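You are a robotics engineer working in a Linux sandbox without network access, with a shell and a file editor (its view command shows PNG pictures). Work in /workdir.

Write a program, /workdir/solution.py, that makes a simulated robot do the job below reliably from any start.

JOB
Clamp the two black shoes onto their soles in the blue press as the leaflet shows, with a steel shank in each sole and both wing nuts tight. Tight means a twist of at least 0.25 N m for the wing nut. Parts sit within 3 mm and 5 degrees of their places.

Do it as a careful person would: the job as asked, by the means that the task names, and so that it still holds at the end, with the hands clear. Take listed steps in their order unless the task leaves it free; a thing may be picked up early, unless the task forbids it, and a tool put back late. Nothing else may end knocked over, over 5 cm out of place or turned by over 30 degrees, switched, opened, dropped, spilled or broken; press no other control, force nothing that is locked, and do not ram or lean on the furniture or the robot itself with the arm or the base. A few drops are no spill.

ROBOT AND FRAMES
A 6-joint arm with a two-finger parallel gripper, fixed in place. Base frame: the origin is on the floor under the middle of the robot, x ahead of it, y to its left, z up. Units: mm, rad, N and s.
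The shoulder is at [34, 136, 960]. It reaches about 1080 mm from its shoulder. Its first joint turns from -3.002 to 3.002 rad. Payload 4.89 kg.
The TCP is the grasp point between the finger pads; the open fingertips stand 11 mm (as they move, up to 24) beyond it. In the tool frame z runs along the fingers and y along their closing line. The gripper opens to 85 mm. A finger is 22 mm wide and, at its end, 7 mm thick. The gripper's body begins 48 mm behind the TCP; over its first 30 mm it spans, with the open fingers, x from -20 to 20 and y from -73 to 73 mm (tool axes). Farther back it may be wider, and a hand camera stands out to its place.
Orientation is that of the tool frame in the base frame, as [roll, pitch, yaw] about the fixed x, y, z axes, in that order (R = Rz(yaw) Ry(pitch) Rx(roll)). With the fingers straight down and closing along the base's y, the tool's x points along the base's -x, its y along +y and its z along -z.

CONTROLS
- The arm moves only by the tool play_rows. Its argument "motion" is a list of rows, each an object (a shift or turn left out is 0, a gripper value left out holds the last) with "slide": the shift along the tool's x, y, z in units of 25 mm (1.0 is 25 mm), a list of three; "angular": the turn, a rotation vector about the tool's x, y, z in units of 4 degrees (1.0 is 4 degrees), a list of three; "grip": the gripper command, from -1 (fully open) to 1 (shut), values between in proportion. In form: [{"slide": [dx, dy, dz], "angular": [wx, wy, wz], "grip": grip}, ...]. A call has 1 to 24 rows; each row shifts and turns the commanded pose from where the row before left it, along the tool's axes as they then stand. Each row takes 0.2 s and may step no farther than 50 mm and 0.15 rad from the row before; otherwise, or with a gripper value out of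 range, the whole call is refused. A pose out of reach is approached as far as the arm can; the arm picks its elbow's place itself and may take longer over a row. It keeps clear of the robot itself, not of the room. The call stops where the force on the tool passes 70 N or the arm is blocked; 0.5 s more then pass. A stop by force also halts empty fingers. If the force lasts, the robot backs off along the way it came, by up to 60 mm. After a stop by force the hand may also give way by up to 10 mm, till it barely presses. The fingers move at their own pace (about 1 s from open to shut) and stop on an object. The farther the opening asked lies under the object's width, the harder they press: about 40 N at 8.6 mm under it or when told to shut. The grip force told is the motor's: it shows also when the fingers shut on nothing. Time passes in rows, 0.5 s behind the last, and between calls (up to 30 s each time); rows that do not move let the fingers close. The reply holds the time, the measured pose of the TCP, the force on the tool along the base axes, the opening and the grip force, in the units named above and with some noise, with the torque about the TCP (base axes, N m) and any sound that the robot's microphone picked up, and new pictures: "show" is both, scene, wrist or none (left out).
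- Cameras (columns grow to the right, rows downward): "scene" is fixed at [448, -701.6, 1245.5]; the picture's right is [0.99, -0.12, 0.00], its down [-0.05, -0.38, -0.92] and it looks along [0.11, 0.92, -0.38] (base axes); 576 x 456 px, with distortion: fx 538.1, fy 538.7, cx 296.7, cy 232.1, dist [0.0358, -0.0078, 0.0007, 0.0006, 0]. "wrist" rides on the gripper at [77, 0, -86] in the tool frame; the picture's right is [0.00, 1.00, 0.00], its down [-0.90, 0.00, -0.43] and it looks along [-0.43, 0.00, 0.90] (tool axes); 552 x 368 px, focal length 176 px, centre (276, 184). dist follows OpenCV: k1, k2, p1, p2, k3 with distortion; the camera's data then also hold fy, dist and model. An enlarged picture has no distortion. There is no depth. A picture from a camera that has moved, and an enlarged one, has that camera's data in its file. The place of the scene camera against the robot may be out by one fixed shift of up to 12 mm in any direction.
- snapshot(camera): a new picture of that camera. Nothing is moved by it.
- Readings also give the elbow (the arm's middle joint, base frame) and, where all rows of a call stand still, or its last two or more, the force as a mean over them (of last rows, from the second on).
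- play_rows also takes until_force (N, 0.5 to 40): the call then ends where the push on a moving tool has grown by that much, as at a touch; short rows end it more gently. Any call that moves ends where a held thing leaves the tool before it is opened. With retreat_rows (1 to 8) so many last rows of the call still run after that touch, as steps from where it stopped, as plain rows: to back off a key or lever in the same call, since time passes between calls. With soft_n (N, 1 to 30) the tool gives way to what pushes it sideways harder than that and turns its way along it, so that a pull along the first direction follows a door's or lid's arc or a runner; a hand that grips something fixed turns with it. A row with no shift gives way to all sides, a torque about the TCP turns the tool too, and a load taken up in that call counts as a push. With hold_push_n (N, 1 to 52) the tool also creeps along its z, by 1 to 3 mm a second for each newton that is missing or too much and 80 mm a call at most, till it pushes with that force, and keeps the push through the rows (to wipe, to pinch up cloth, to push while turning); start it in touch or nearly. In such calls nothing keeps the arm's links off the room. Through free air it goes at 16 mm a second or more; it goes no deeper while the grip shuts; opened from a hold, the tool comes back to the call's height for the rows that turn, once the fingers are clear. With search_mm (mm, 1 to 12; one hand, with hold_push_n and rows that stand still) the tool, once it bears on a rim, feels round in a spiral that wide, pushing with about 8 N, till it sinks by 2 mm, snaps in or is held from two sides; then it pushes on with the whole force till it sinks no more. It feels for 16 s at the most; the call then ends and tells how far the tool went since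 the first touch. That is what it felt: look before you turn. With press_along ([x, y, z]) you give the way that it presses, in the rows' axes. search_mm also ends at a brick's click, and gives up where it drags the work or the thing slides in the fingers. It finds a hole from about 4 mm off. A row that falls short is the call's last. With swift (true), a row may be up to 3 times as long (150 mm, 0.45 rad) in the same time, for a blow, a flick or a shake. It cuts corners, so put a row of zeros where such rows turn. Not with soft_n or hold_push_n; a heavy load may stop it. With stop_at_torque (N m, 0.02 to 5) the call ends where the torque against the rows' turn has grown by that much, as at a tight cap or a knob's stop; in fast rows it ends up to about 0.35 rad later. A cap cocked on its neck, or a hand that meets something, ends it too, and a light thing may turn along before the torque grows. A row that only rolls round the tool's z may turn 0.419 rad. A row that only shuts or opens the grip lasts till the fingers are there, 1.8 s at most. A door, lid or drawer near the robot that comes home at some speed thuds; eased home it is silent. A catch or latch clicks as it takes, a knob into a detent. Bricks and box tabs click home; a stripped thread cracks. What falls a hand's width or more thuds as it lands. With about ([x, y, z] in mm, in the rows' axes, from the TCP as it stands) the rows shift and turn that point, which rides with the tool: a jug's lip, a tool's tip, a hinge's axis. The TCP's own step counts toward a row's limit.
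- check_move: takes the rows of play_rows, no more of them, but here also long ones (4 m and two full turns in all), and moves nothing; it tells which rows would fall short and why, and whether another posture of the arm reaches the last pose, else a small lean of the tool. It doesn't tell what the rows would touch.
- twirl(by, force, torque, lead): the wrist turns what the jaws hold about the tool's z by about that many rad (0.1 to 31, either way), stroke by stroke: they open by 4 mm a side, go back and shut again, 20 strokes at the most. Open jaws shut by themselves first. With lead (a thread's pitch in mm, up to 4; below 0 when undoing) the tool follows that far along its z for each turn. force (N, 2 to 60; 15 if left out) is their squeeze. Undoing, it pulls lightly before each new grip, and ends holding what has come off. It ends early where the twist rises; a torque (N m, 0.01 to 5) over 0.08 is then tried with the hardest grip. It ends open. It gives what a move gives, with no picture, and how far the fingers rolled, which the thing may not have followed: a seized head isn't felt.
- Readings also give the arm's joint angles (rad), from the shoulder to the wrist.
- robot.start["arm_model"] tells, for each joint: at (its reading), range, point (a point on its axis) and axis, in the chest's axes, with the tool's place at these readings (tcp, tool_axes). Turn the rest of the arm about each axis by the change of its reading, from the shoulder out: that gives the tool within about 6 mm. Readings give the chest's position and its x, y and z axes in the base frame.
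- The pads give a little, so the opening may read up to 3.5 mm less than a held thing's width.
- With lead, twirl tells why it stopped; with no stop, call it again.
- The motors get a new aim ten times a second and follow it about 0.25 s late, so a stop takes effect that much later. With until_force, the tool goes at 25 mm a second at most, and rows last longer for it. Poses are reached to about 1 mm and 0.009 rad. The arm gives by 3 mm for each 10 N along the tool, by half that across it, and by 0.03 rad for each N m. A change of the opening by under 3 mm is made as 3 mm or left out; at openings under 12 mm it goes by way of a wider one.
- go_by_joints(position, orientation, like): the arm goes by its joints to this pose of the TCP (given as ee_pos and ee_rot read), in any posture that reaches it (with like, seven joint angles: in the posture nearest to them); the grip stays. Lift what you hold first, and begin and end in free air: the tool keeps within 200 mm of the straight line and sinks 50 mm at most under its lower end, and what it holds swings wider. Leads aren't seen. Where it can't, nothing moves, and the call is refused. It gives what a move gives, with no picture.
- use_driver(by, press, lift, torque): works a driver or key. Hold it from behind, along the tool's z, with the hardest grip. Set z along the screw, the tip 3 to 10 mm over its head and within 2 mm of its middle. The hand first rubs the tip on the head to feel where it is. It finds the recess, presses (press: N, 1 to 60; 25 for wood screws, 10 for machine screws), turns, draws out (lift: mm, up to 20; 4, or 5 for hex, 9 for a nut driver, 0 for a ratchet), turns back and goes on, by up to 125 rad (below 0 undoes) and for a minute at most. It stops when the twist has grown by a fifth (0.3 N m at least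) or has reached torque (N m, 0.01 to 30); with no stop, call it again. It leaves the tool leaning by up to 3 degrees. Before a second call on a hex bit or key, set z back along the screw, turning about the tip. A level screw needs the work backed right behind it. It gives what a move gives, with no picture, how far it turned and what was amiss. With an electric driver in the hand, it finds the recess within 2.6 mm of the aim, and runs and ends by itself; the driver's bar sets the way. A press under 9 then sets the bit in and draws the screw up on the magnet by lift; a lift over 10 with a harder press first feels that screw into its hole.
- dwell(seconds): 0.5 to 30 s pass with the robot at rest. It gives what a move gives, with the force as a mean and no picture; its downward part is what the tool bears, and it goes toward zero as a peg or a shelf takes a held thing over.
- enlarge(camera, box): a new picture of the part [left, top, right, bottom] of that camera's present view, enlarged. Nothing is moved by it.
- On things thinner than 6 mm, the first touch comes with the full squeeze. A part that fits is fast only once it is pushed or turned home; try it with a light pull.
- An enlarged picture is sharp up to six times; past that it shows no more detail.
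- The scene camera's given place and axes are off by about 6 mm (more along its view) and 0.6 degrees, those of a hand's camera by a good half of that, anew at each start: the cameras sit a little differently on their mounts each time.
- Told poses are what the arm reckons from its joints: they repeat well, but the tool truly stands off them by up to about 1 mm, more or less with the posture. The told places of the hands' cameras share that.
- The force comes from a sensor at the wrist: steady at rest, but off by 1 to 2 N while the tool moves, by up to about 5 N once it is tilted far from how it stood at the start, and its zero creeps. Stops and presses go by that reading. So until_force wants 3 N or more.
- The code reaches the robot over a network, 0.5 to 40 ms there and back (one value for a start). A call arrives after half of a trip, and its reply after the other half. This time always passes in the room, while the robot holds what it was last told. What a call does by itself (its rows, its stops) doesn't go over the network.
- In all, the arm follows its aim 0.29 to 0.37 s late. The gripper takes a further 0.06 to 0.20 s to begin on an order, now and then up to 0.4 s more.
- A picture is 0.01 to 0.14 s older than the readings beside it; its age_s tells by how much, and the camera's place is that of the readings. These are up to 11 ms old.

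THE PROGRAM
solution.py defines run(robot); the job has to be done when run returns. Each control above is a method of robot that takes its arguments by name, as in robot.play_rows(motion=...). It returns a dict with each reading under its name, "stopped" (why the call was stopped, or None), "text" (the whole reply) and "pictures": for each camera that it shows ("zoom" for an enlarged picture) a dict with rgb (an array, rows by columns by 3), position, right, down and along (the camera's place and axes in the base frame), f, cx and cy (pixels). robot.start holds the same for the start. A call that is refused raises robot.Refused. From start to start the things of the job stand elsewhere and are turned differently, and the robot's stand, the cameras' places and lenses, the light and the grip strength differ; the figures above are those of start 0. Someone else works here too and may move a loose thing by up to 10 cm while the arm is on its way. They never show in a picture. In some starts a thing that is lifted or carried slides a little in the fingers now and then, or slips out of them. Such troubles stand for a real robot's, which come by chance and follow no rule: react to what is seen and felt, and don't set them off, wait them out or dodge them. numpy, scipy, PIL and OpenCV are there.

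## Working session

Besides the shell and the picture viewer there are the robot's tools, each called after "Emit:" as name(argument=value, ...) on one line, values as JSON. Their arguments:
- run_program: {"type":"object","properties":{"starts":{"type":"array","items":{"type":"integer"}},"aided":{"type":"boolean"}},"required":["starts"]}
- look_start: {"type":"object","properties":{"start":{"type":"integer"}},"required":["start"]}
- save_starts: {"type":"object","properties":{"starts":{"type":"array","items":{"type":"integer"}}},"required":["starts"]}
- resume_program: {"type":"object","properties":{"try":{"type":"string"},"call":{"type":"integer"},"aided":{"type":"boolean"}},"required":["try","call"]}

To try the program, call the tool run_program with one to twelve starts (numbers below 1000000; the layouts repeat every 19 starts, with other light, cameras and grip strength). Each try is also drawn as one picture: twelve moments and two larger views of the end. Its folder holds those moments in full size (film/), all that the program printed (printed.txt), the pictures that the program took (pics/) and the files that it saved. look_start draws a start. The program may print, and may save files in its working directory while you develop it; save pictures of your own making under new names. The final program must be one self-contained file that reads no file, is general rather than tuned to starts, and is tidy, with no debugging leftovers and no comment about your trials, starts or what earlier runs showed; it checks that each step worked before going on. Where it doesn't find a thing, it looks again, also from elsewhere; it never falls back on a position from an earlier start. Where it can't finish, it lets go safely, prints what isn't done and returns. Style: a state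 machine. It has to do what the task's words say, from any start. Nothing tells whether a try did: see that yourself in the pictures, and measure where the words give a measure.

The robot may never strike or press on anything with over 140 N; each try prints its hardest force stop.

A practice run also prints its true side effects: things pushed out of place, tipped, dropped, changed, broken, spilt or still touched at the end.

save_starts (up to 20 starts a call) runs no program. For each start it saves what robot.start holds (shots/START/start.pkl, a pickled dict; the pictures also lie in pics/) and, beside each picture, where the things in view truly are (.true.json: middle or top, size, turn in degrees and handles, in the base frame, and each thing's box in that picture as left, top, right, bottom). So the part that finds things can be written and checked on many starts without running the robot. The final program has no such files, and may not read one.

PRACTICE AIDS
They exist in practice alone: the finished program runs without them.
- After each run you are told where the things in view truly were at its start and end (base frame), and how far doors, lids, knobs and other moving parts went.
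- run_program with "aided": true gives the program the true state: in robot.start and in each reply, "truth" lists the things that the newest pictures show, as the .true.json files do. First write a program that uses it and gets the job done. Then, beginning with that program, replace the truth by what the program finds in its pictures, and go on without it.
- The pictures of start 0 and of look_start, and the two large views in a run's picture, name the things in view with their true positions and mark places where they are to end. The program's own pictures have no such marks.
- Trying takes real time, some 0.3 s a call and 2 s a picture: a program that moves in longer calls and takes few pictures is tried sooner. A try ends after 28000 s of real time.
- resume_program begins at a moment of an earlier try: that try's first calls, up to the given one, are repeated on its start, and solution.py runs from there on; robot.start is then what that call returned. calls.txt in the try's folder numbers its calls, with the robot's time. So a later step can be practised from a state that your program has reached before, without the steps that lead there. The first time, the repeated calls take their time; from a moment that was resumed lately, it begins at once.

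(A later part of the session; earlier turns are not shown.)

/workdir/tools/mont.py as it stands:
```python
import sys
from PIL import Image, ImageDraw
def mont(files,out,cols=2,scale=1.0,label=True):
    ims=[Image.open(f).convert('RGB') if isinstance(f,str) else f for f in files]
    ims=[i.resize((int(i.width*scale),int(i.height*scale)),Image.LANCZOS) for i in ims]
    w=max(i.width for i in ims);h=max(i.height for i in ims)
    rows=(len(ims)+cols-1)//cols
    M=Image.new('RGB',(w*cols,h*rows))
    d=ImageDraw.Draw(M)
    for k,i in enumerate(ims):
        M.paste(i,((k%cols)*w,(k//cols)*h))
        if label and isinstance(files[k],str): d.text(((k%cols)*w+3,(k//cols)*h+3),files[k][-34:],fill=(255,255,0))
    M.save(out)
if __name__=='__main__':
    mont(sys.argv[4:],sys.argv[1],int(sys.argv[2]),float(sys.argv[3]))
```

```bash
cd /workdir; grep -E '^go' runs/005_start2/printed.txt | cut -c1-150 | cat -n | sed -n 12,21p; mkdir -p src; cat > src/a_base.py <<'E'
"""Clamps a pair of shoes onto their soles in the sole press.

Lengths are in mm and poses are 4 x 4 matrices. Once the press is found, all poses are
given in the bench frame: its origin lies on the bench top under the middle of the press,
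x runs from the heels to the toes, y to the left and z up.
"""
import itertools

import cv2
import numpy as np
from scipy.spatial.transform import Rotation

EX, EY, EZ = np.eye(3)


class Retry(Exception):
    """A step did not work, and the state of the job has to be looked at again."""


# ---------------------------------------------------------------- poses

def shift(x=0.0, y=0.0, z=0.0):
    pose = np.eye(4)
    pose[:3, 3] = x, y, z
    return pose


def spin(rotvec):
    pose = np.eye(4)
    pose[:3, :3] = cv2.Rodrigues(np.array(rotvec, float))[0]
    return pose


def turn(axis, degrees):
    return spin(np.radians(degrees) * np.asarray(axis))


def flat(x, y, z=0.0, yaw=0.0):
    return shift(x, y, z) @ turn(EZ, yaw)


def inv(pose):
    back = np.eye(4)
    back[:3, :3] = pose[:3, :3].T
    back[:3, 3] = -pose[:3, 3] @ pose[:3, :3]
    return back


def apply(pose, points):
    return np.asarray(points, float) @ pose[:3, :3].T + pose[:3, 3]


def rotvec_of(matrix):
    return Rotation.from_matrix(matrix[:3, :3]).as_rotvec()


def nudged(pose, delta):
    """The pose shifted by delta[:3] and turned about its own origin by delta[3:]."""
    moved = spin(delta[3:]) @ pose
    moved[:3, 3] = pose[:3, 3] + delta[:3]
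    return moved


def difference(start, goal):
    """The delta for which nudged(start, delta) is the goal."""
    return np.r_[goal[:3, 3] - start[:3, 3], rotvec_of(goal[:3, :3] @ start[:3, :3].T)]


def apart(a, b):
    """Distance in mm and angle in degrees between two poses."""
    delta = difference(a, b)
    return np.linalg.norm(delta[:3]), np.degrees(np.linalg.norm(delta[3:]))


def yaw_of(pose):
    return np.degrees(np.arctan2(pose[1, 0], pose[0, 0]))


def tilt_of(pose):
    return np.degrees(np.arccos(np.clip(pose[2, 2], -1, 1)))


def wrap(degrees, period=360.0):
    return (degrees + period / 2) % period - period / 2


def unit(vectors):
    vectors = np.asarray(vectors, float)
    return vectors / np.maximum(np.linalg.norm(vectors, axis=-1, keepdims=True), 1e-9)


def hand(x, y, z, yaw=0.0, pitch=0.0, roll=0.0):
    """A tool pose with the fingers down. At yaw 0 they close along y and the camera is on
    the -x side; pitch leans the hand toward its camera, and roll toward its -y finger."""
    return flat(x, y, z, yaw) @ turn(EX, roll) @ turn(EY, 180 - pitch)
E
cat > src/b_arm.py <<'E'


# ---------------------------------------------------------------- the arm

FULL_OPENING = 85.0
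CAMERA_AT = np.array([77.0, 0.0, -86.0])


def fingertip(opening):
    """How far the fingertips stand beyond the TCP at this opening."""
    return np.sqrt(57.5 ** 2 - (opening / 2 - 5.6) ** 2) - 33.0


class Kinematics:
    """The arm's chain, from robot.start["arm_model"], in the base frame."""

    def __init__(self, start):
        model = start["arm_model"]
        chest = shift(*start["chest position"])
        chest[:3, :3] = np.array(start["chest axes"]).T
        self.zero = np.array(model["at"])
        self.limits = np.array(model["range"])
        self.joints = np.flatnonzero(self.limits[:, 1] > self.limits[:, 0])
        self.points = apply(chest, model["point"])
        self.axes = unit(np.array(model["axis"]) @ chest[:3, :3].T)
        tool = shift(*model["tcp"])
        tool[:3, :3] = Rotation.from_matrix(np.array(model["tool_axes"]).T).as_matrix()
        self.tool = chest @ tool

    def forward(self, angles):
        """The tool's pose, and a point on each joint's axis with that axis."""
        chain, points, axes = np.eye(4), [], []
        for j in self.joints:
            points.append(apply(chain, self.points[j]))
            axes.append(chain[:3, :3] @ self.axes[j])
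            link = spin(self.axes[j] * (angles[j] - self.zero[j]))
            link[:3, 3] = self.points[j] - link[:3, :3] @ self.points[j]
            chain = chain @ link
        return chain @ self.tool, np.array(points), np.array(axes)

    def solve(self, goal, angles):
        """Joint angles near the given ones that reach the goal with room to spare, or None."""
        angles = np.array(angles, float)
        for _ in range(25):
            tool, points, axes = self.forward(angles)
            error = difference(tool, goal) * [1, 1, 1, 300, 300, 300]
            if np.linalg.norm(error) < 0.5:
                low, high = self.limits[self.joints].T
                moving = angles[self.joints]
                inside = np.all((moving > low + 0.06) & (moving < high - 0.06))
                wrist_bent = np.linalg.norm(np.cross(axes[3], axes[5])) > 0.45
                return angles if inside and wrist_bent else None
            jacobian = np.c_[np.cross(axes, tool[:3, 3] - points), 300 * axes].T
            step = np.linalg.solve(jacobian.T @ jacobian + 25 * np.eye(6), jacobian.T @ error)
            angles[self.joints] += step * min(1.0, 0.5 / np.abs(step).max())
        return None


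class Arm:
    """Moves the tool to poses in the bench frame and keeps the newest readings."""

    def __init__(self, robot):
        self.robot = robot
        self.kinematics = Kinematics(robot.start)
        self.frame = np.eye(4)
        self.reading = robot.start

    @property
    def pose(self):
        told = shift(*self.reading["ee_pos"])
        told[:3, :3] = Rotation.from_euler("xyz", self.reading["ee_rot"]).as_matrix()
        return inv(self.frame) @ told

    @property
    def angles(self):
        return np.array(self.reading["joint angles"])

    @property
    def opening(self):
        return self.reading["width"]

    @property
    def force(self):
        told = self.reading.get("mean force", self.reading["contact_force"])
        return np.array(told) @ self.frame[:3, :3]

    def call(self, control, **arguments):
        self.reading = getattr(self.robot, control)(**arguments)
        return self.reading["stopped"]

    def follow(self, poses, start=None, angles=None):
        """The joint angles after straight moves through the poses, or None if out of reach."""
        here = self.pose if start is None else start
        angles = self.angles if angles is None else angles
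        for pose in subdivide(here, poses, 120.0, 0.5):
            angles = self.kinematics.solve(self.frame @ pose, angles)
            if angles is None:
                break
        return angles

    def move(self, *poses, step=45.0, turn_step=0.14, opening=None, **options):
        """Straight moves through the poses. Returns why the arm stopped early, or None."""
        here, rows = self.pose, []
        for pose in subdivide(here, poses, step, turn_step):
            relative = inv(here) @ pose
            rows.append({"slide": (relative[:3, 3] / 25).tolist(),
                         "angular": (np.degrees(rotvec_of(relative)) / 4).tolist()})
            here = pose
        if opening is not None:
            rows[0]["grip"] = grip_value(opening)
        if len(rows) <= 24:
            return self.call("play_rows", motion=rows, **options)
        rest = list(subdivide(self.pose, poses, step, turn_step))[24:]
        return (self.call("play_rows", motion=rows[:24], **options)
                or self.move(*rest, step=min(49.0, 1.05 * step), turn_step=1.05 * turn_step, **options))

    def grip(self, opening):
        self.call("play_rows", motion=[{"grip": grip_value(opening)}])


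def grip_value(opening):
    return float(np.clip(1 - 2 * opening / FULL_OPENING, -1, 1))


def subdivide(here, poses, step, turn_step):
    for goal in poses:
        delta = difference(here, goal)
        count = int(max(1, np.ceil(np.linalg.norm(delta[:3]) / step),
                        np.ceil(np.linalg.norm(delta[3:]) / min(turn_step, 0.5))))
        for k in range(1, count + 1):
            yield nudged(here, delta * k / count)
        here = goal
E
cat > tools/ex.py <<'E'
import pickle
LOG=[]
np.set_printoptions(precision=2,suppress=True,linewidth=200)
def pic(a,tag,box=None,cam='wrist'):
    r=a.robot.snapshot(camera=cam) if box is None else a.robot.enlarge(camera=cam,box=[float(max(0,b)) for b in box])
    T=a.frame@a.pose
    LOG.append(dict(tag=tag,pic=list(r['pictures'].values())[0],p=T[:3,3],R=T[:3,:3],truth=r.get('truth'),width=a.opening,q=a.angles))
    pickle.dump(LOG,open('log.pkl','wb'))
def look(a,tag,P,dist,yaw,zoom,tilt=0):
    T=hand(0,0,0,yaw,tilt);an=np.radians(8);ray=np.array([-np.sin(an),0,np.cos(an)])
    T[:3,3]=np.array(P)-T[:3,:3]@(CAMERA_AT+ray*dist)
    if a.follow([T]) is None: print('skip',tag,yaw,tilt);return
    s=a.move(T);print(len(LOG),tag,s,difference(T,a.pose)*[1,1,1,57.3,57.3,57.3])
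    cy=184-176*np.tan(np.radians(25.5-8))
    pic(a,tag,[276-276/zoom,cy-184/zoom,276+276/zoom,cy+184/zoom])
E
cat > /tmp/e.py <<'E'
def run(robot):
    a=Arm(robot);a.frame=flat(408,459.4,740,45)
    B=lambda *p: apply(inv(a.frame),p)
    a.move(hand(-50,-200,300))
    look(a,'board',B(543,91,755),260,-30,6,60)
    look(a,'board',B(484,152,755),260,-30,6,55)
    look(a,'board',B(484,152,755),220,0,6,0)
    look(a,'sad',B(709,-23,752),300,-90,3)
    look(a,'sad',B(709,-23,752),300,-90,3,35)
    look(a,'nut',B(633,6,752),260,-80,6,55)
    for y,t in ((-90,0),(-90,25),(-45,35),(0,0),(0,35),(-15,55),(45,45),(90,50),(90,25),(90,0)):
        look(a,'shoe',B(702,175,785),300,y,2.6 if y in(90,-90) else 2.1,t)
    look(a,'sole',B(634,253,746),280,90,2.8,0)
    look(a,'sole',B(634,253,746),280,0,2,10)
    look(a,'sole',B(634,253,746),300,0,3,50)
    look(a,'wall',[-165,400,0],450,0,1.2,0)
    look(a,'wall',[-165,400,0],450,90,1.2,0);pic(a,'wide')
    look(a,'press',[-100,0,0],450,90,1.2,0);pic(a,'wide')
    for y,g in ((-45,85),(45,85),(45,21)):
        a.move(hand(-250,0,300,y));a.grip(g)
        p=robot.start['pictures']['scene'];d=(a.frame@a.pose)[:3,3]+[0,0,90]-p['position']
        x=p['cx']+p['f']*d@p['right']/(d@p['along']);y=p['cy']+p['f']*d@p['down']/(d@p['along'])
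        pic(a,'hand',[x-90,y-72,x+90,y+72],'scene')
    for T in (hand(-100,0,250),hand(-100,30,220,10)):
      for k in range(4):
        a.move(T);print(difference(T,a.pose)*[1,1,1,57.3,57.3,57.3])
      a.call('dwell',seconds=1);print('dwell',difference(T,a.pose)*[1,1,1,57.3,57.3,57.3])
E
cat src/a_base.py src/b_arm.py tools/ex.py /tmp/e.py > solution.py; python3 tools/mont.py v/a.png 3 1.15 runs/005_start2/pics/0{06,07,08,09,10,12,13,14,15}_zoom.png; ls runs/005_start2/pics | head -12
```

```text
    12	go [-0.7 -0.2 -0.5] [ 0.24 -0.18 -0.18] None 26.8 85.3 [1.5, 0.1, -1.7] [-0.058, 0.592, 0.0, 1.314, 1.086, 0.99, -2.672]
    13	go [-1.1 -0.8 -0.1] [ 0.09 -0.17  0.09] None 29.0 85.3 [0.1, 0.0, 0.2] [-0.211, 0.387, 0.0, 1.682, 2.068, 1.567, -2.566]
    14	go [-1.  -0.4 -0.1] [ 0.12 -0.11 -0.1 ] None 32.3 85.3 [-0.5, 0.8, 4.2] [-0.696, 0.227, 0.0, 2.072, 2.375, 0.874, -1.454]
    15	go [-0.6 -0.2  0.1] [ 0.09  0.11 -0.07] None 34.1 85.3 [0.3, -0.5, 0.0] [-0.159, 0.41, 0.0, 1.768, 2.178, 1.573, -0.946]
    16	go [-0.8 -0.8 -0.6] [ 0.16 -0.09 -0.47] None 36.5 85.3 [-1.1, 1.3, 5.8] [-0.956, 0.38, 0.0, 2.204, 1.96, 0.546, -2.283]
    17	go [-1.  -0.1 -0.8] [ 0.23 -0.07 -0.2 ] None 38.0 85.3 [-1.4, 0.8, 6.7] [-1.182, 0.14, 0.0, 2.705, 2.032, 0.517, -2.457]
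    18	go [ 31.4 -33.6  -0.4] [-0.01 -0.13 -0.14] None 38.9 85.3 [-1.1, 0.7, 6.7] [-1.248, 0.038, 0.0, 2.793, 1.943, 0.569, -2.545]
    19	go [-105.  -170.8  -35.3] [ 3.000e-02 -7.007e+01 -1.600e-01] None 39.7 85.3 [-1.3, 0.5, 6.7] [-1.244, 0.042, 0.0, 2.789, 1.944, 0.569, -2.543]
    20	go [-151.2 -216.7  -96.1] [-7.028e+01  2.000e-01 -7.000e-02] None 42.8 85.3 [-1.6, 0.3, 6.2] [-1.108, 0.555, 0.0, 1.911, 1.735, 0.469, -0.787]
    21	go [-139.6 -204.7  -83.7] [-5.732e+01 -3.000e-02  4.005e+01] None 44.8 85.3 [-3.2, 0.4, 7.6] [-1.22, 0.867, 0.0, 2.662, 4.138, 0.347, 0.429]
000_scene.json
000_scene.png
000_wrist.json
000_wrist.png
002_zoom.json
002_zoom.png
005_zoom.json
005_zoom.png
007_zoom.json
007_zoom.png
009_zoom.json
009_zoom.pngTraceback (most recent call last):
  File "/workdir/tools/mont.py", line 15, in <module>
    mont(sys.argv[4:],sys.argv[1],int(sys.argv[2]),float(sys.argv[3]))
    ~~~~^^^^^^^^^^^^^^^^^^^^^^^^^^^^^^^^^^^^^^^^^^^^^^^^^^^^^^^^^^^^^^
  File "/workdir/tools/mont.py", line 4, in mont
    ims=[Image.open(f).convert('RGB') if isinstance(f,str) else f for f in files]
         ~~~~~~~~~~^^^
    fp = builtins.open(filename, "rb")
FileNotFoundError: [Errno 2] No such file or directory: 'runs/005_start2/pics/006_zoom.png'
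```

Emit:
run_program(starts=[2], aided=true)

```text
start 2: the program ran to its end; ended at 64 s after 60 calls; force stops 0; side effects: none; picture: runs/006_start2/film.png
truly, at the start (base frame, mm): left gum cup sole middle [270.0, 617.0, 746.0], turned 45.0 degrees; left black shoe without sole middle [200.0, 694.0, 777.0], turned 48.0 degrees; press saddle middle [76.0, 722.0, 752.0], turned -130.0 degrees; steel shank middle [58.0, 584.0, 759.0], turned -47.0 degrees; press washer middle [116.0, 522.0, 759.0], turned -47.0 degrees; right gum cup sole middle [634.0, 253.0, 746.0], turned 45.0 degrees; right black shoe without sole middle [702.0, 175.0, 777.0], turned 46.0 degrees; press saddle middle [709.0, -23.0, 752.0], turned 38.0 degrees; steel shank middle [484.0, 152.0, 759.0], turned -46.0 degrees; press washer middle [543.0, 91.0, 759.0], turned -46.0 degrees; press beam middle [278.0, 509.0, 749.0], turned 45.0 degrees; wing nut middle [251.0, 599.0, 757.0], turned 165.0 degrees; wing nut middle [633.0, 6.0, 751.0], turned -125.0 degrees; left hardware board middle [103.0, 535.0, 752.0], turned -47.0 degrees; left saddle rest middle [113.0, 729.0, 766.0], turned 45.0 degrees; leaflet middle [567.0, 550.0, 873.0], turned -45.0 degrees
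truly, at the end (base frame, mm): left gum cup sole middle [270.0, 617.0, 746.0], turned 45.0 degrees; left black shoe without sole middle [200.0, 694.0, 777.0], turned 48.0 degrees; press saddle middle [76.0, 722.0, 752.0], turned -130.0 degrees; steel shank middle [58.0, 584.0, 759.0], turned -47.0 degrees; press washer middle [116.0, 522.0, 759.0], turned -47.0 degrees; right gum cup sole middle [634.0, 253.0, 746.0], turned 45.0 degrees; right black shoe without sole middle [702.0, 175.0, 777.0], turned 46.0 degrees; press saddle middle [709.0, -23.0, 752.0], turned 38.0 degrees; steel shank middle [484.0, 152.0, 759.0], turned -46.0 degrees; press washer middle [543.0, 91.0, 759.0], turned -46.0 degrees; press beam middle [278.0, 509.0, 749.0], turned 45.0 degrees; wing nut middle [251.0, 599.0, 757.0], turned 165.0 degrees; wing nut middle [633.0, 6.0, 751.0], turned -125.0 degrees; leaflet middle [567.0, 550.0, 873.0], turned -45.0 degrees; left hardware board middle [103.0, 535.0, 752.0], turned -47.0 degrees; left saddle rest middle [113.0, 729.0, 766.0], turned 45.0 degrees
truly, parts that move: heel end flap of the upper turns from 110 (shut) to 0 (open) degrees: -0 at the start, -0 to -0 on the way, -0 at the end; near heel flap of the upper turns from 110 (shut) to 0 (open) degrees: -0 at the start, -0 to -0 on the way, -0 at the end; far heel flap of the upper turns from 110 (shut) to 0 (open) degrees: -0 at the start, -0 to -0 on the way, -0 at the end
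skip board -30 60
skip board -30 55
0 board None [-0.49 -0.49  0.44 -0.03  0.17 -0.22]
1 sad None [ 2.47 -0.04 -0.08  0.11  0.03  0.28]
2 sad None [-1.06  0.5   0.68 -0.29 -0.4   0.21]
3 nut None [ 0.67  0.27  0.02  0.26  0.17 -0.04]
4 shoe None [ 0.64 -0.46 -0.58 -0.29  0.02 -0.01]
5 shoe None [-0.71  0.44  0.5   0.19 -0.03 -0.17]
6 shoe None [ 0.42 -0.14 -0.42 -0.21  0.03  0.2 ]
7 shoe None [-0.67 -0.07 -0.18 -0.02 -0.    0.01]
8 shoe None [ 0.41 -0.    0.68 -0.17 -0.01 -0.11]
9 shoe None [-0.58 -0.06 -0.44  0.15  0.37 -0.1 ]
10 shoe None [ 0.8  -0.19  0.42  0.14 -0.23  0.15]
skip shoe 90 50
11 shoe None [-0.64  0.34 -0.2   0.1   0.02 -0.02]
12 shoe None [ 0.49 -0.95 -0.08 -0.23 -0.09 -0.09]
13 sole None [-0.07  1.07  0.32 -0.23 -0.09  0.02]
14 sole None [-0.14  0.   -0.27  0.37  0.37 -0.21]
15 sole None [-0.05 -0.21 -0.08 -0.13 -0.19  0.14]
16 wall None [ 0.51 -1.55  0.38  0.03 -0.   -0.1 ]
17 wall None [ 0.03  0.35  0.88  0.   -0.02  0.42]
19 press None [-1.96  0.48 -1.12  0.11  0.32 -0.09]
[ 0.09 -0.35  0.1  -0.21  0.12 -0.39]
[ 0.02 -0.42  0.1  -0.21 -0.    0.13]
[ 0.72  0.57 -0.1   0.49  0.17  0.07]
[-0.83  0.42  0.3   0.21 -0.23  0.13]
dwell [-0.83  0.42  0.2   0.21 -0.23  0.13]
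[ 0.09 -0.8  -0.1  -0.31  0.24 -0.19]
[ 0.65  0.05  0.2   0.11 -0.1   0.32]
[-0.76 -0.37 -0.7   0.11 -0.1  -0.19]
[-0.13  0.41  0.2   0.11 -0.1  -0.19]
dwell [-0.2   0.48  0.1   0.11 -0.1  -0.19]
```

View /workdir/v/a.png

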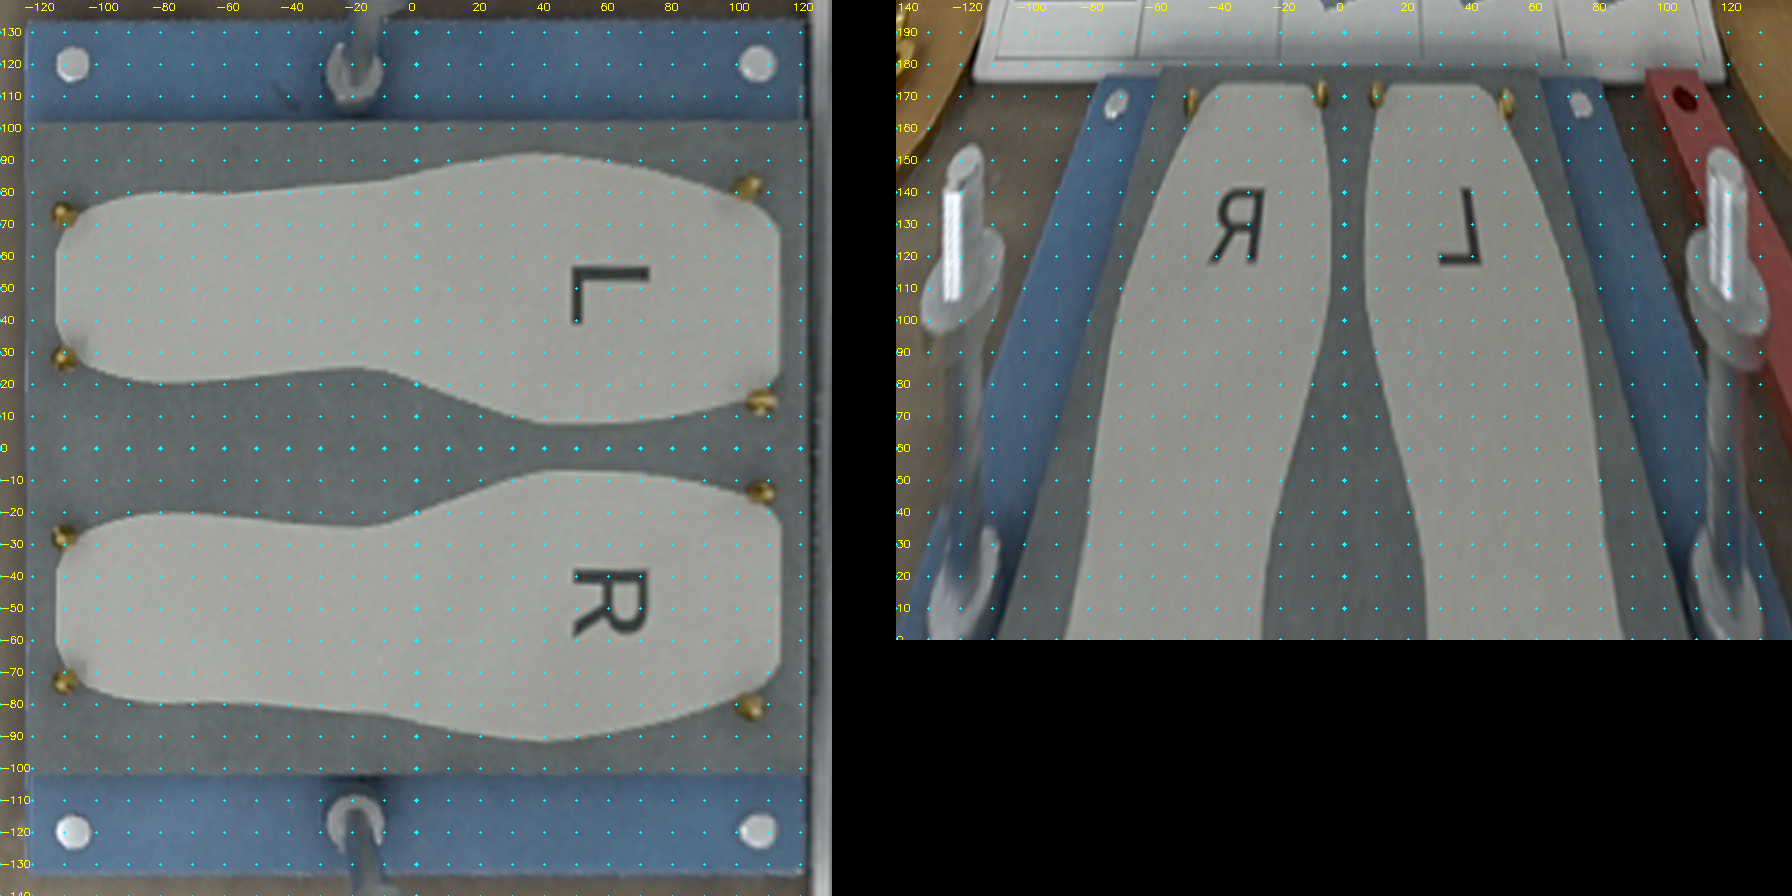

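```bash
cd /workdir; cat > /tmp/e.py <<'E'
def run(robot):
    a=Arm(robot);a.frame=flat(408,459.4,740,45)
    a.move(hand(-60,0,250))
    out=[]
    def seq(name,d,n,**k):
        nonlocal C
        for i in range(n):
            dd=np.array(d[i%len(d)],float).reshape(-1,3)
            a.call('play_rows',motion=[dict(slide=list(x/25)) for x in dd],**k);C=C@shift(*dd.sum(0))
            out.append((name,C,a.pose,a.angles,a.reading['t'],a.reading['contact_force']))
    C=a.pose
    seq('zero',[[0,0,0]],4)
    seq('x.1',[[.1,0,0]],16)
    seq('z.5',[[0,0,.5]],10)
    seq('z5',[[0,0,5]],8)
    seq('updown',[[0,0,-20],[0,0,20]],8)
    seq('slow',[[[0,0,-2]]*10,[[0,0,2]]*10],8)
    seq('until',[[0,0,-20],[0,0,20]],8,until_force=5)
    seq('still',[[[0,0,-20],[0,0,0],[0,0,0]],[[0,0,20],[0,0,0],[0,0,0]]],6)
    pickle.dump(out,open('out.pkl','wb'))
E
cat src/a_base.py src/b_arm.py tools/ex.py /tmp/e.py > solution.py;  python3 tools/mont.py v/a.png 3 1.15 $(ls runs/005_start2/pics/*zoom.png | sed -n '6,10p;12,15p')
```

```text
(no output)
```

Emit:
run_program(starts=[2], aided=true)

```text
start 2: the program ran to its end; ended at 79 s after 69 calls; force stops 0; side effects: none; picture: runs/007_start2/film.png
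truly, at the start (base frame, mm): left gum cup sole middle [270.0, 617.0, 746.0], turned 45.0 degrees; left black shoe without sole middle [200.0, 694.0, 777.0], turned 48.0 degrees; press saddle middle [76.0, 722.0, 752.0], turned -130.0 degrees; steel shank middle [58.0, 584.0, 759.0], turned -47.0 degrees; press washer middle [116.0, 522.0, 759.0], turned -47.0 degrees; right gum cup sole middle [634.0, 253.0, 746.0], turned 45.0 degrees; right black shoe without sole middle [702.0, 175.0, 777.0], turned 46.0 degrees; press saddle middle [709.0, -23.0, 752.0], turned 38.0 degrees; steel shank middle [484.0, 152.0, 759.0], turned -46.0 degrees; press washer middle [543.0, 91.0, 759.0], turned -46.0 degrees; press beam middle [278.0, 509.0, 749.0], turned 45.0 degrees; wing nut middle [251.0, 599.0, 757.0], turned 165.0 degrees; wing nut middle [633.0, 6.0, 751.0], turned -125.0 degrees; left hardware board middle [103.0, 535.0, 752.0], turned -47.0 degrees; left saddle rest middle [113.0, 729.0, 766.0], turned 45.0 degrees; leaflet middle [567.0, 550.0, 873.0], turned -45.0 degrees
truly, at the end (base frame, mm): left gum cup sole middle [270.0, 617.0, 746.0], turned 45.0 degrees; left black shoe without sole middle [200.0, 694.0, 777.0], turned 48.0 degrees; press saddle middle [76.0, 722.0, 752.0], turned -130.0 degrees; steel shank middle [58.0, 584.0, 759.0], turned -47.0 degrees; press washer middle [116.0, 522.0, 759.0], turned -47.0 degrees; right gum cup sole middle [634.0, 253.0, 746.0], turned 45.0 degrees; right black shoe without sole middle [702.0, 175.0, 777.0], turned 46.0 degrees; press saddle middle [709.0, -23.0, 752.0], turned 38.0 degrees; steel shank middle [484.0, 152.0, 759.0], turned -46.0 degrees; press washer middle [543.0, 91.0, 759.0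], turned -46.0 degrees; press beam middle [278.0, 509.0, 749.0], turned 45.0 degrees; wing nut middle [251.0, 599.0, 757.0], turned 165.0 degrees; wing nut middle [633.0, 6.0, 751.0], turned -125.0 degrees; leaflet middle [567.0, 550.0, 873.0], turned -45.0 degrees; left hardware board middle [103.0, 535.0, 752.0], turned -47.0 degrees; right hardware board middle [530.0, 104.0, 752.0], turned -46.0 degrees
```

```bash
cd /workdir; python3 - <<'E'
exec(open('src/a_base.py').read())
import pickle
np.set_printoptions(precision=2,suppress=True,linewidth=200)
for n,C,P,q,t,f in pickle.load(open('runs/007_start2/out.pkl','rb')): print(n,difference(C,P)*[1,1,1,57.3,57.3,57.3],(q*1000).astype(int)[[0,1,3,4,5,6]])
E
```

```text
zero [-0.21  0.21  0.2  -0.11 -0.06 -0.23] [ 675   87 1878 1963 1569 -110]
zero [-0.21  0.21  0.2  -0.11 -0.06 -0.23] [ 675   87 1878 1963 1569 -110]
zero [-0.21  0.21  0.2  -0.11 -0.06 -0.23] [ 675   87 1878 1963 1569 -110]
zero [-0.21  0.21  0.2  -0.11 -0.06 -0.23] [ 675   87 1878 1963 1569 -110]
x.1 [-0.11  0.21  0.2  -0.11 -0.06 -0.23] [ 675   87 1878 1963 1569 -110]
x.1 [-0.01  0.21  0.2  -0.11 -0.06 -0.23] [ 675   87 1878 1963 1569 -110]
x.1 [ 0.09  0.21  0.2  -0.11 -0.06 -0.23] [ 675   87 1878 1963 1569 -110]
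x.1 [ 0.19  0.21  0.2  -0.11 -0.06 -0.23] [ 675   87 1878 1963 1569 -110]
x.1 [ 0.29  0.21  0.2  -0.11 -0.06 -0.23] [ 675   87 1878 1963 1569 -110]
x.1 [ 0.39  0.21  0.2  -0.11 -0.06 -0.23] [ 675   87 1878 1963 1569 -110]
x.1 [ 0.49  0.21  0.2  -0.11 -0.06 -0.23] [ 675   87 1878 1963 1569 -110]
x.1 [ 0.59  0.21  0.2  -0.11 -0.06 -0.23] [ 675   87 1878 1963 1569 -110]
x.1 [ 0.76  0.28  0.2  -0.11 -0.06 -0.23] [ 675   87 1878 1963 1569 -110]
x.1 [-0.2   0.5  -0.9  -0.11 -0.06 -0.23] [ 675   87 1881 1967 1569 -108]
x.1 [-0.1   0.5  -0.9  -0.11 -0.06 -0.23] [ 675   87 1881 1967 1569 -108]
x.1 [-0.    0.5  -0.9  -0.11 -0.06 -0.23] [ 675   87 1881 1967 1569 -108]
x.1 [ 0.1   0.5  -0.9  -0.11 -0.06 -0.23] [ 675   87 1881 1967 1569 -108]
x.1 [ 0.2   0.5  -0.9  -0.11 -0.06 -0.23] [ 675   87 1881 1967 1569 -108]
x.1 [ 0.3   0.5  -0.9  -0.11 -0.06 -0.23] [ 675   87 1881 1967 1569 -108]
x.1 [-0.1   0.   -0.7  -0.11 -0.06 -0.23] [ 674   86 1883 1967 1569 -110]
z.5 [-0.17 -0.07 -0.3  -0.11 -0.06 -0.23] [ 674   86 1883 1967 1569 -110]
z.5 [-0.16 -0.07  0.2  -0.11 -0.06 -0.23] [ 674   86 1883 1967 1569 -110]
z.5 [ 0.12 -0.21 -0.2  -0.11 -0.06 -0.23] [ 674   87 1885 1969 1569 -110]
z.5 [ 0.12 -0.22  0.3  -0.11 -0.06 -0.23] [ 674   87 1885 1969 1569 -110]
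z.5 [-0.09 -0.43 -0.2  -0.11 -0.06 -0.23] [ 674   87 1885 1972 1569 -110]
z.5 [-0.09 -0.43  0.4  -0.11 -0.06 -0.23] [ 674   87 1885 1972 1569 -110]
z.5 [-0.02 -0.22 -0.4  -0.11 -0.06 -0.23] [ 674   89 1887 1974 1569 -110]
z.5 [-0.01 -0.22  0.2  -0.11 -0.06 -0.23] [ 674   89 1887 1974 1569 -110]
z.5 [ 0.13 -0.08 -0.1  -0.11 -0.06 -0.23] [ 674   89 1888 1977 1569 -110]
z.5 [ 0.13 -0.09  0.4  -0.11 -0.06 -0.23] [ 674   89 1888 1977 1569 -110]
z5 [ 0.29 -0.1  -0.4  -0.11 -0.06 -0.23] [ 674   96 1899 1991 1569 -110]
z5 [-0.19 -0.19 -0.7  -0.11 -0.06 -0.23] [ 674  101 1908 2005 1569 -110]
z5 [ 0.1  -0.21  0.09 -0.11 -0.06 -0.23] [ 674  105 1915 2017 1569 -110]
z5 [ 0.33 -0.16 -0.11 -0.11 -0.06 -0.23] [ 674  112 1922 2032 1569 -110]
z5 [-0.08 -0.46 -0.51 -0.11 -0.06 -0.23] [ 674  117 1930 2045 1569 -110]
z5 [ 0.22 -0.19 -0.91 -0.11 -0.06 -0.23] [ 674  124 1939 2059 1569 -110]
z5 [ 0.24 -0.07 -0.41 -0.11 -0.06 -0.23] [ 674  129 1946 2072 1569 -110]
z5 [ 0.32 -0.44 -0.51 -0.11 -0.06 -0.23] [ 674  136 1953 2087 1569 -110]
updown [ 0.05 -0.3  -0.11 -0.11 -0.17 -0.23] [ 674  110 1923 2033 1569 -110]
updown [ 0.25 -0.51 -0.11 -0.11 -0.06 -0.23] [ 674  136 1953 2086 1569 -110]
updown [-0.02 -0.23 -0.11 -0.11 -0.17 -0.23] [ 674  110 1923 2033 1569 -110]
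updown [ 0.32 -0.3  -0.11 -0.11 -0.06 -0.23] [ 674  134 1953 2086 1569 -110]
updown [-0.16 -0.09 -0.61 -0.11 -0.17 -0.23] [ 674  112 1923 2033 1569 -110]
updown [ 0.32 -0.3  -0.71 -0.11 -0.06 -0.23] [ 674  136 1953 2087 1569 -110]
updown [-0.16 -0.09  0.09 -0.11 -0.17 -0.23] [ 674  110 1923 2033 1569 -110]
updown [-0.03 -0.23  0.09 -0.11 -0.06 -0.23] [ 674  134 1953 2084 1569 -110]
slow [-0.09  0.41 -0.31 -0.11 -0.06 -0.23] [ 675  112 1923 2033 1569 -108]
slow [-0.1   0.41 -0.31 -0.11 -0.06 -0.23] [ 675  134 1953 2087 1569 -108]
slow [ 0.19 -0.16 -0.11 -0.11 -0.06 -0.23] [ 675  112 1923 2033 1569 -110]
slow [ 0.11  0.05 -0.11 -0.11 -0.06 -0.23] [ 675  134 1953 2087 1569 -110]
slow [-0.38  0.13 -0.31 -0.11 -0.06 -0.23] [ 675  110 1923 2033 1569 -110]
slow [-0.1  -0.16 -0.21 -0.11 -0.06 -0.23] [ 675  134 1955 2086 1569 -110]
slow [-0.02 -0.23 -0.41 -0.11 -0.06 -0.23] [ 674  112 1923 2033 1569 -110]
slow [ 0.18 -0.3  -0.01 -0.11 -0.06 -0.23] [ 674  134 1953 2086 1569 -110]
until [-0.16 -0.09 -0.11 -0.11 -0.06 -0.23] [ 674  110 1923 2033 1569 -110]
until [-0.03  0.05 -0.31 -0.11 -0.06 -0.23] [ 675  134 1953 2086 1569 -110]
until [ 0.12 -0.23 -0.31 -0.11 -0.06 -0.23] [ 674  112 1923 2033 1569 -110]
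until [ 0.39 -0.51 -0.41 -0.11 -0.06 -0.23] [ 674  134 1953 2087 1569 -110]
until [-0.3  -0.23 -0.11 -0.11 -0.06 -0.23] [ 674  110 1923 2032 1569 -110]
until [ 0.04  0.27 -0.11 -0.11 -0.06 -0.23] [ 675  134 1953 2086 1569 -108]
until [-0.16  0.34 -0.11 -0.11 -0.06 -0.23] [ 675  110 1923 2033 1569 -108]
until [ 0.18 -0.02 -0.41 -0.11 -0.06 -0.23] [ 675  134 1953 2087 1569 -110]
still [-0.23  0.27 -0.11 -0.11 -0.06 -0.23] [ 675  110 1923 2032 1569 -110]
still [-0.39  0.41 -0.61 -0.11 -0.06 -0.23] [ 675  134 1955 2087 1569 -110]
still [-0.59  0.34 -0.11 -0.11 -0.06 -0.23] [ 675  110 1923 2032 1569 -110]
still [-0.39  0.27 -0.01 -0.11 -0.06 -0.23] [ 675  134 1955 2086 1569 -110]
still [-0.3   0.34 -0.51 -0.11 -0.06 -0.23] [ 675  110 1925 2033 1569 -110]
still [-0.1   0.12 -0.21 -0.11 -0.06 -0.23] [ 675  134 1953 2086 1569 -110]
```

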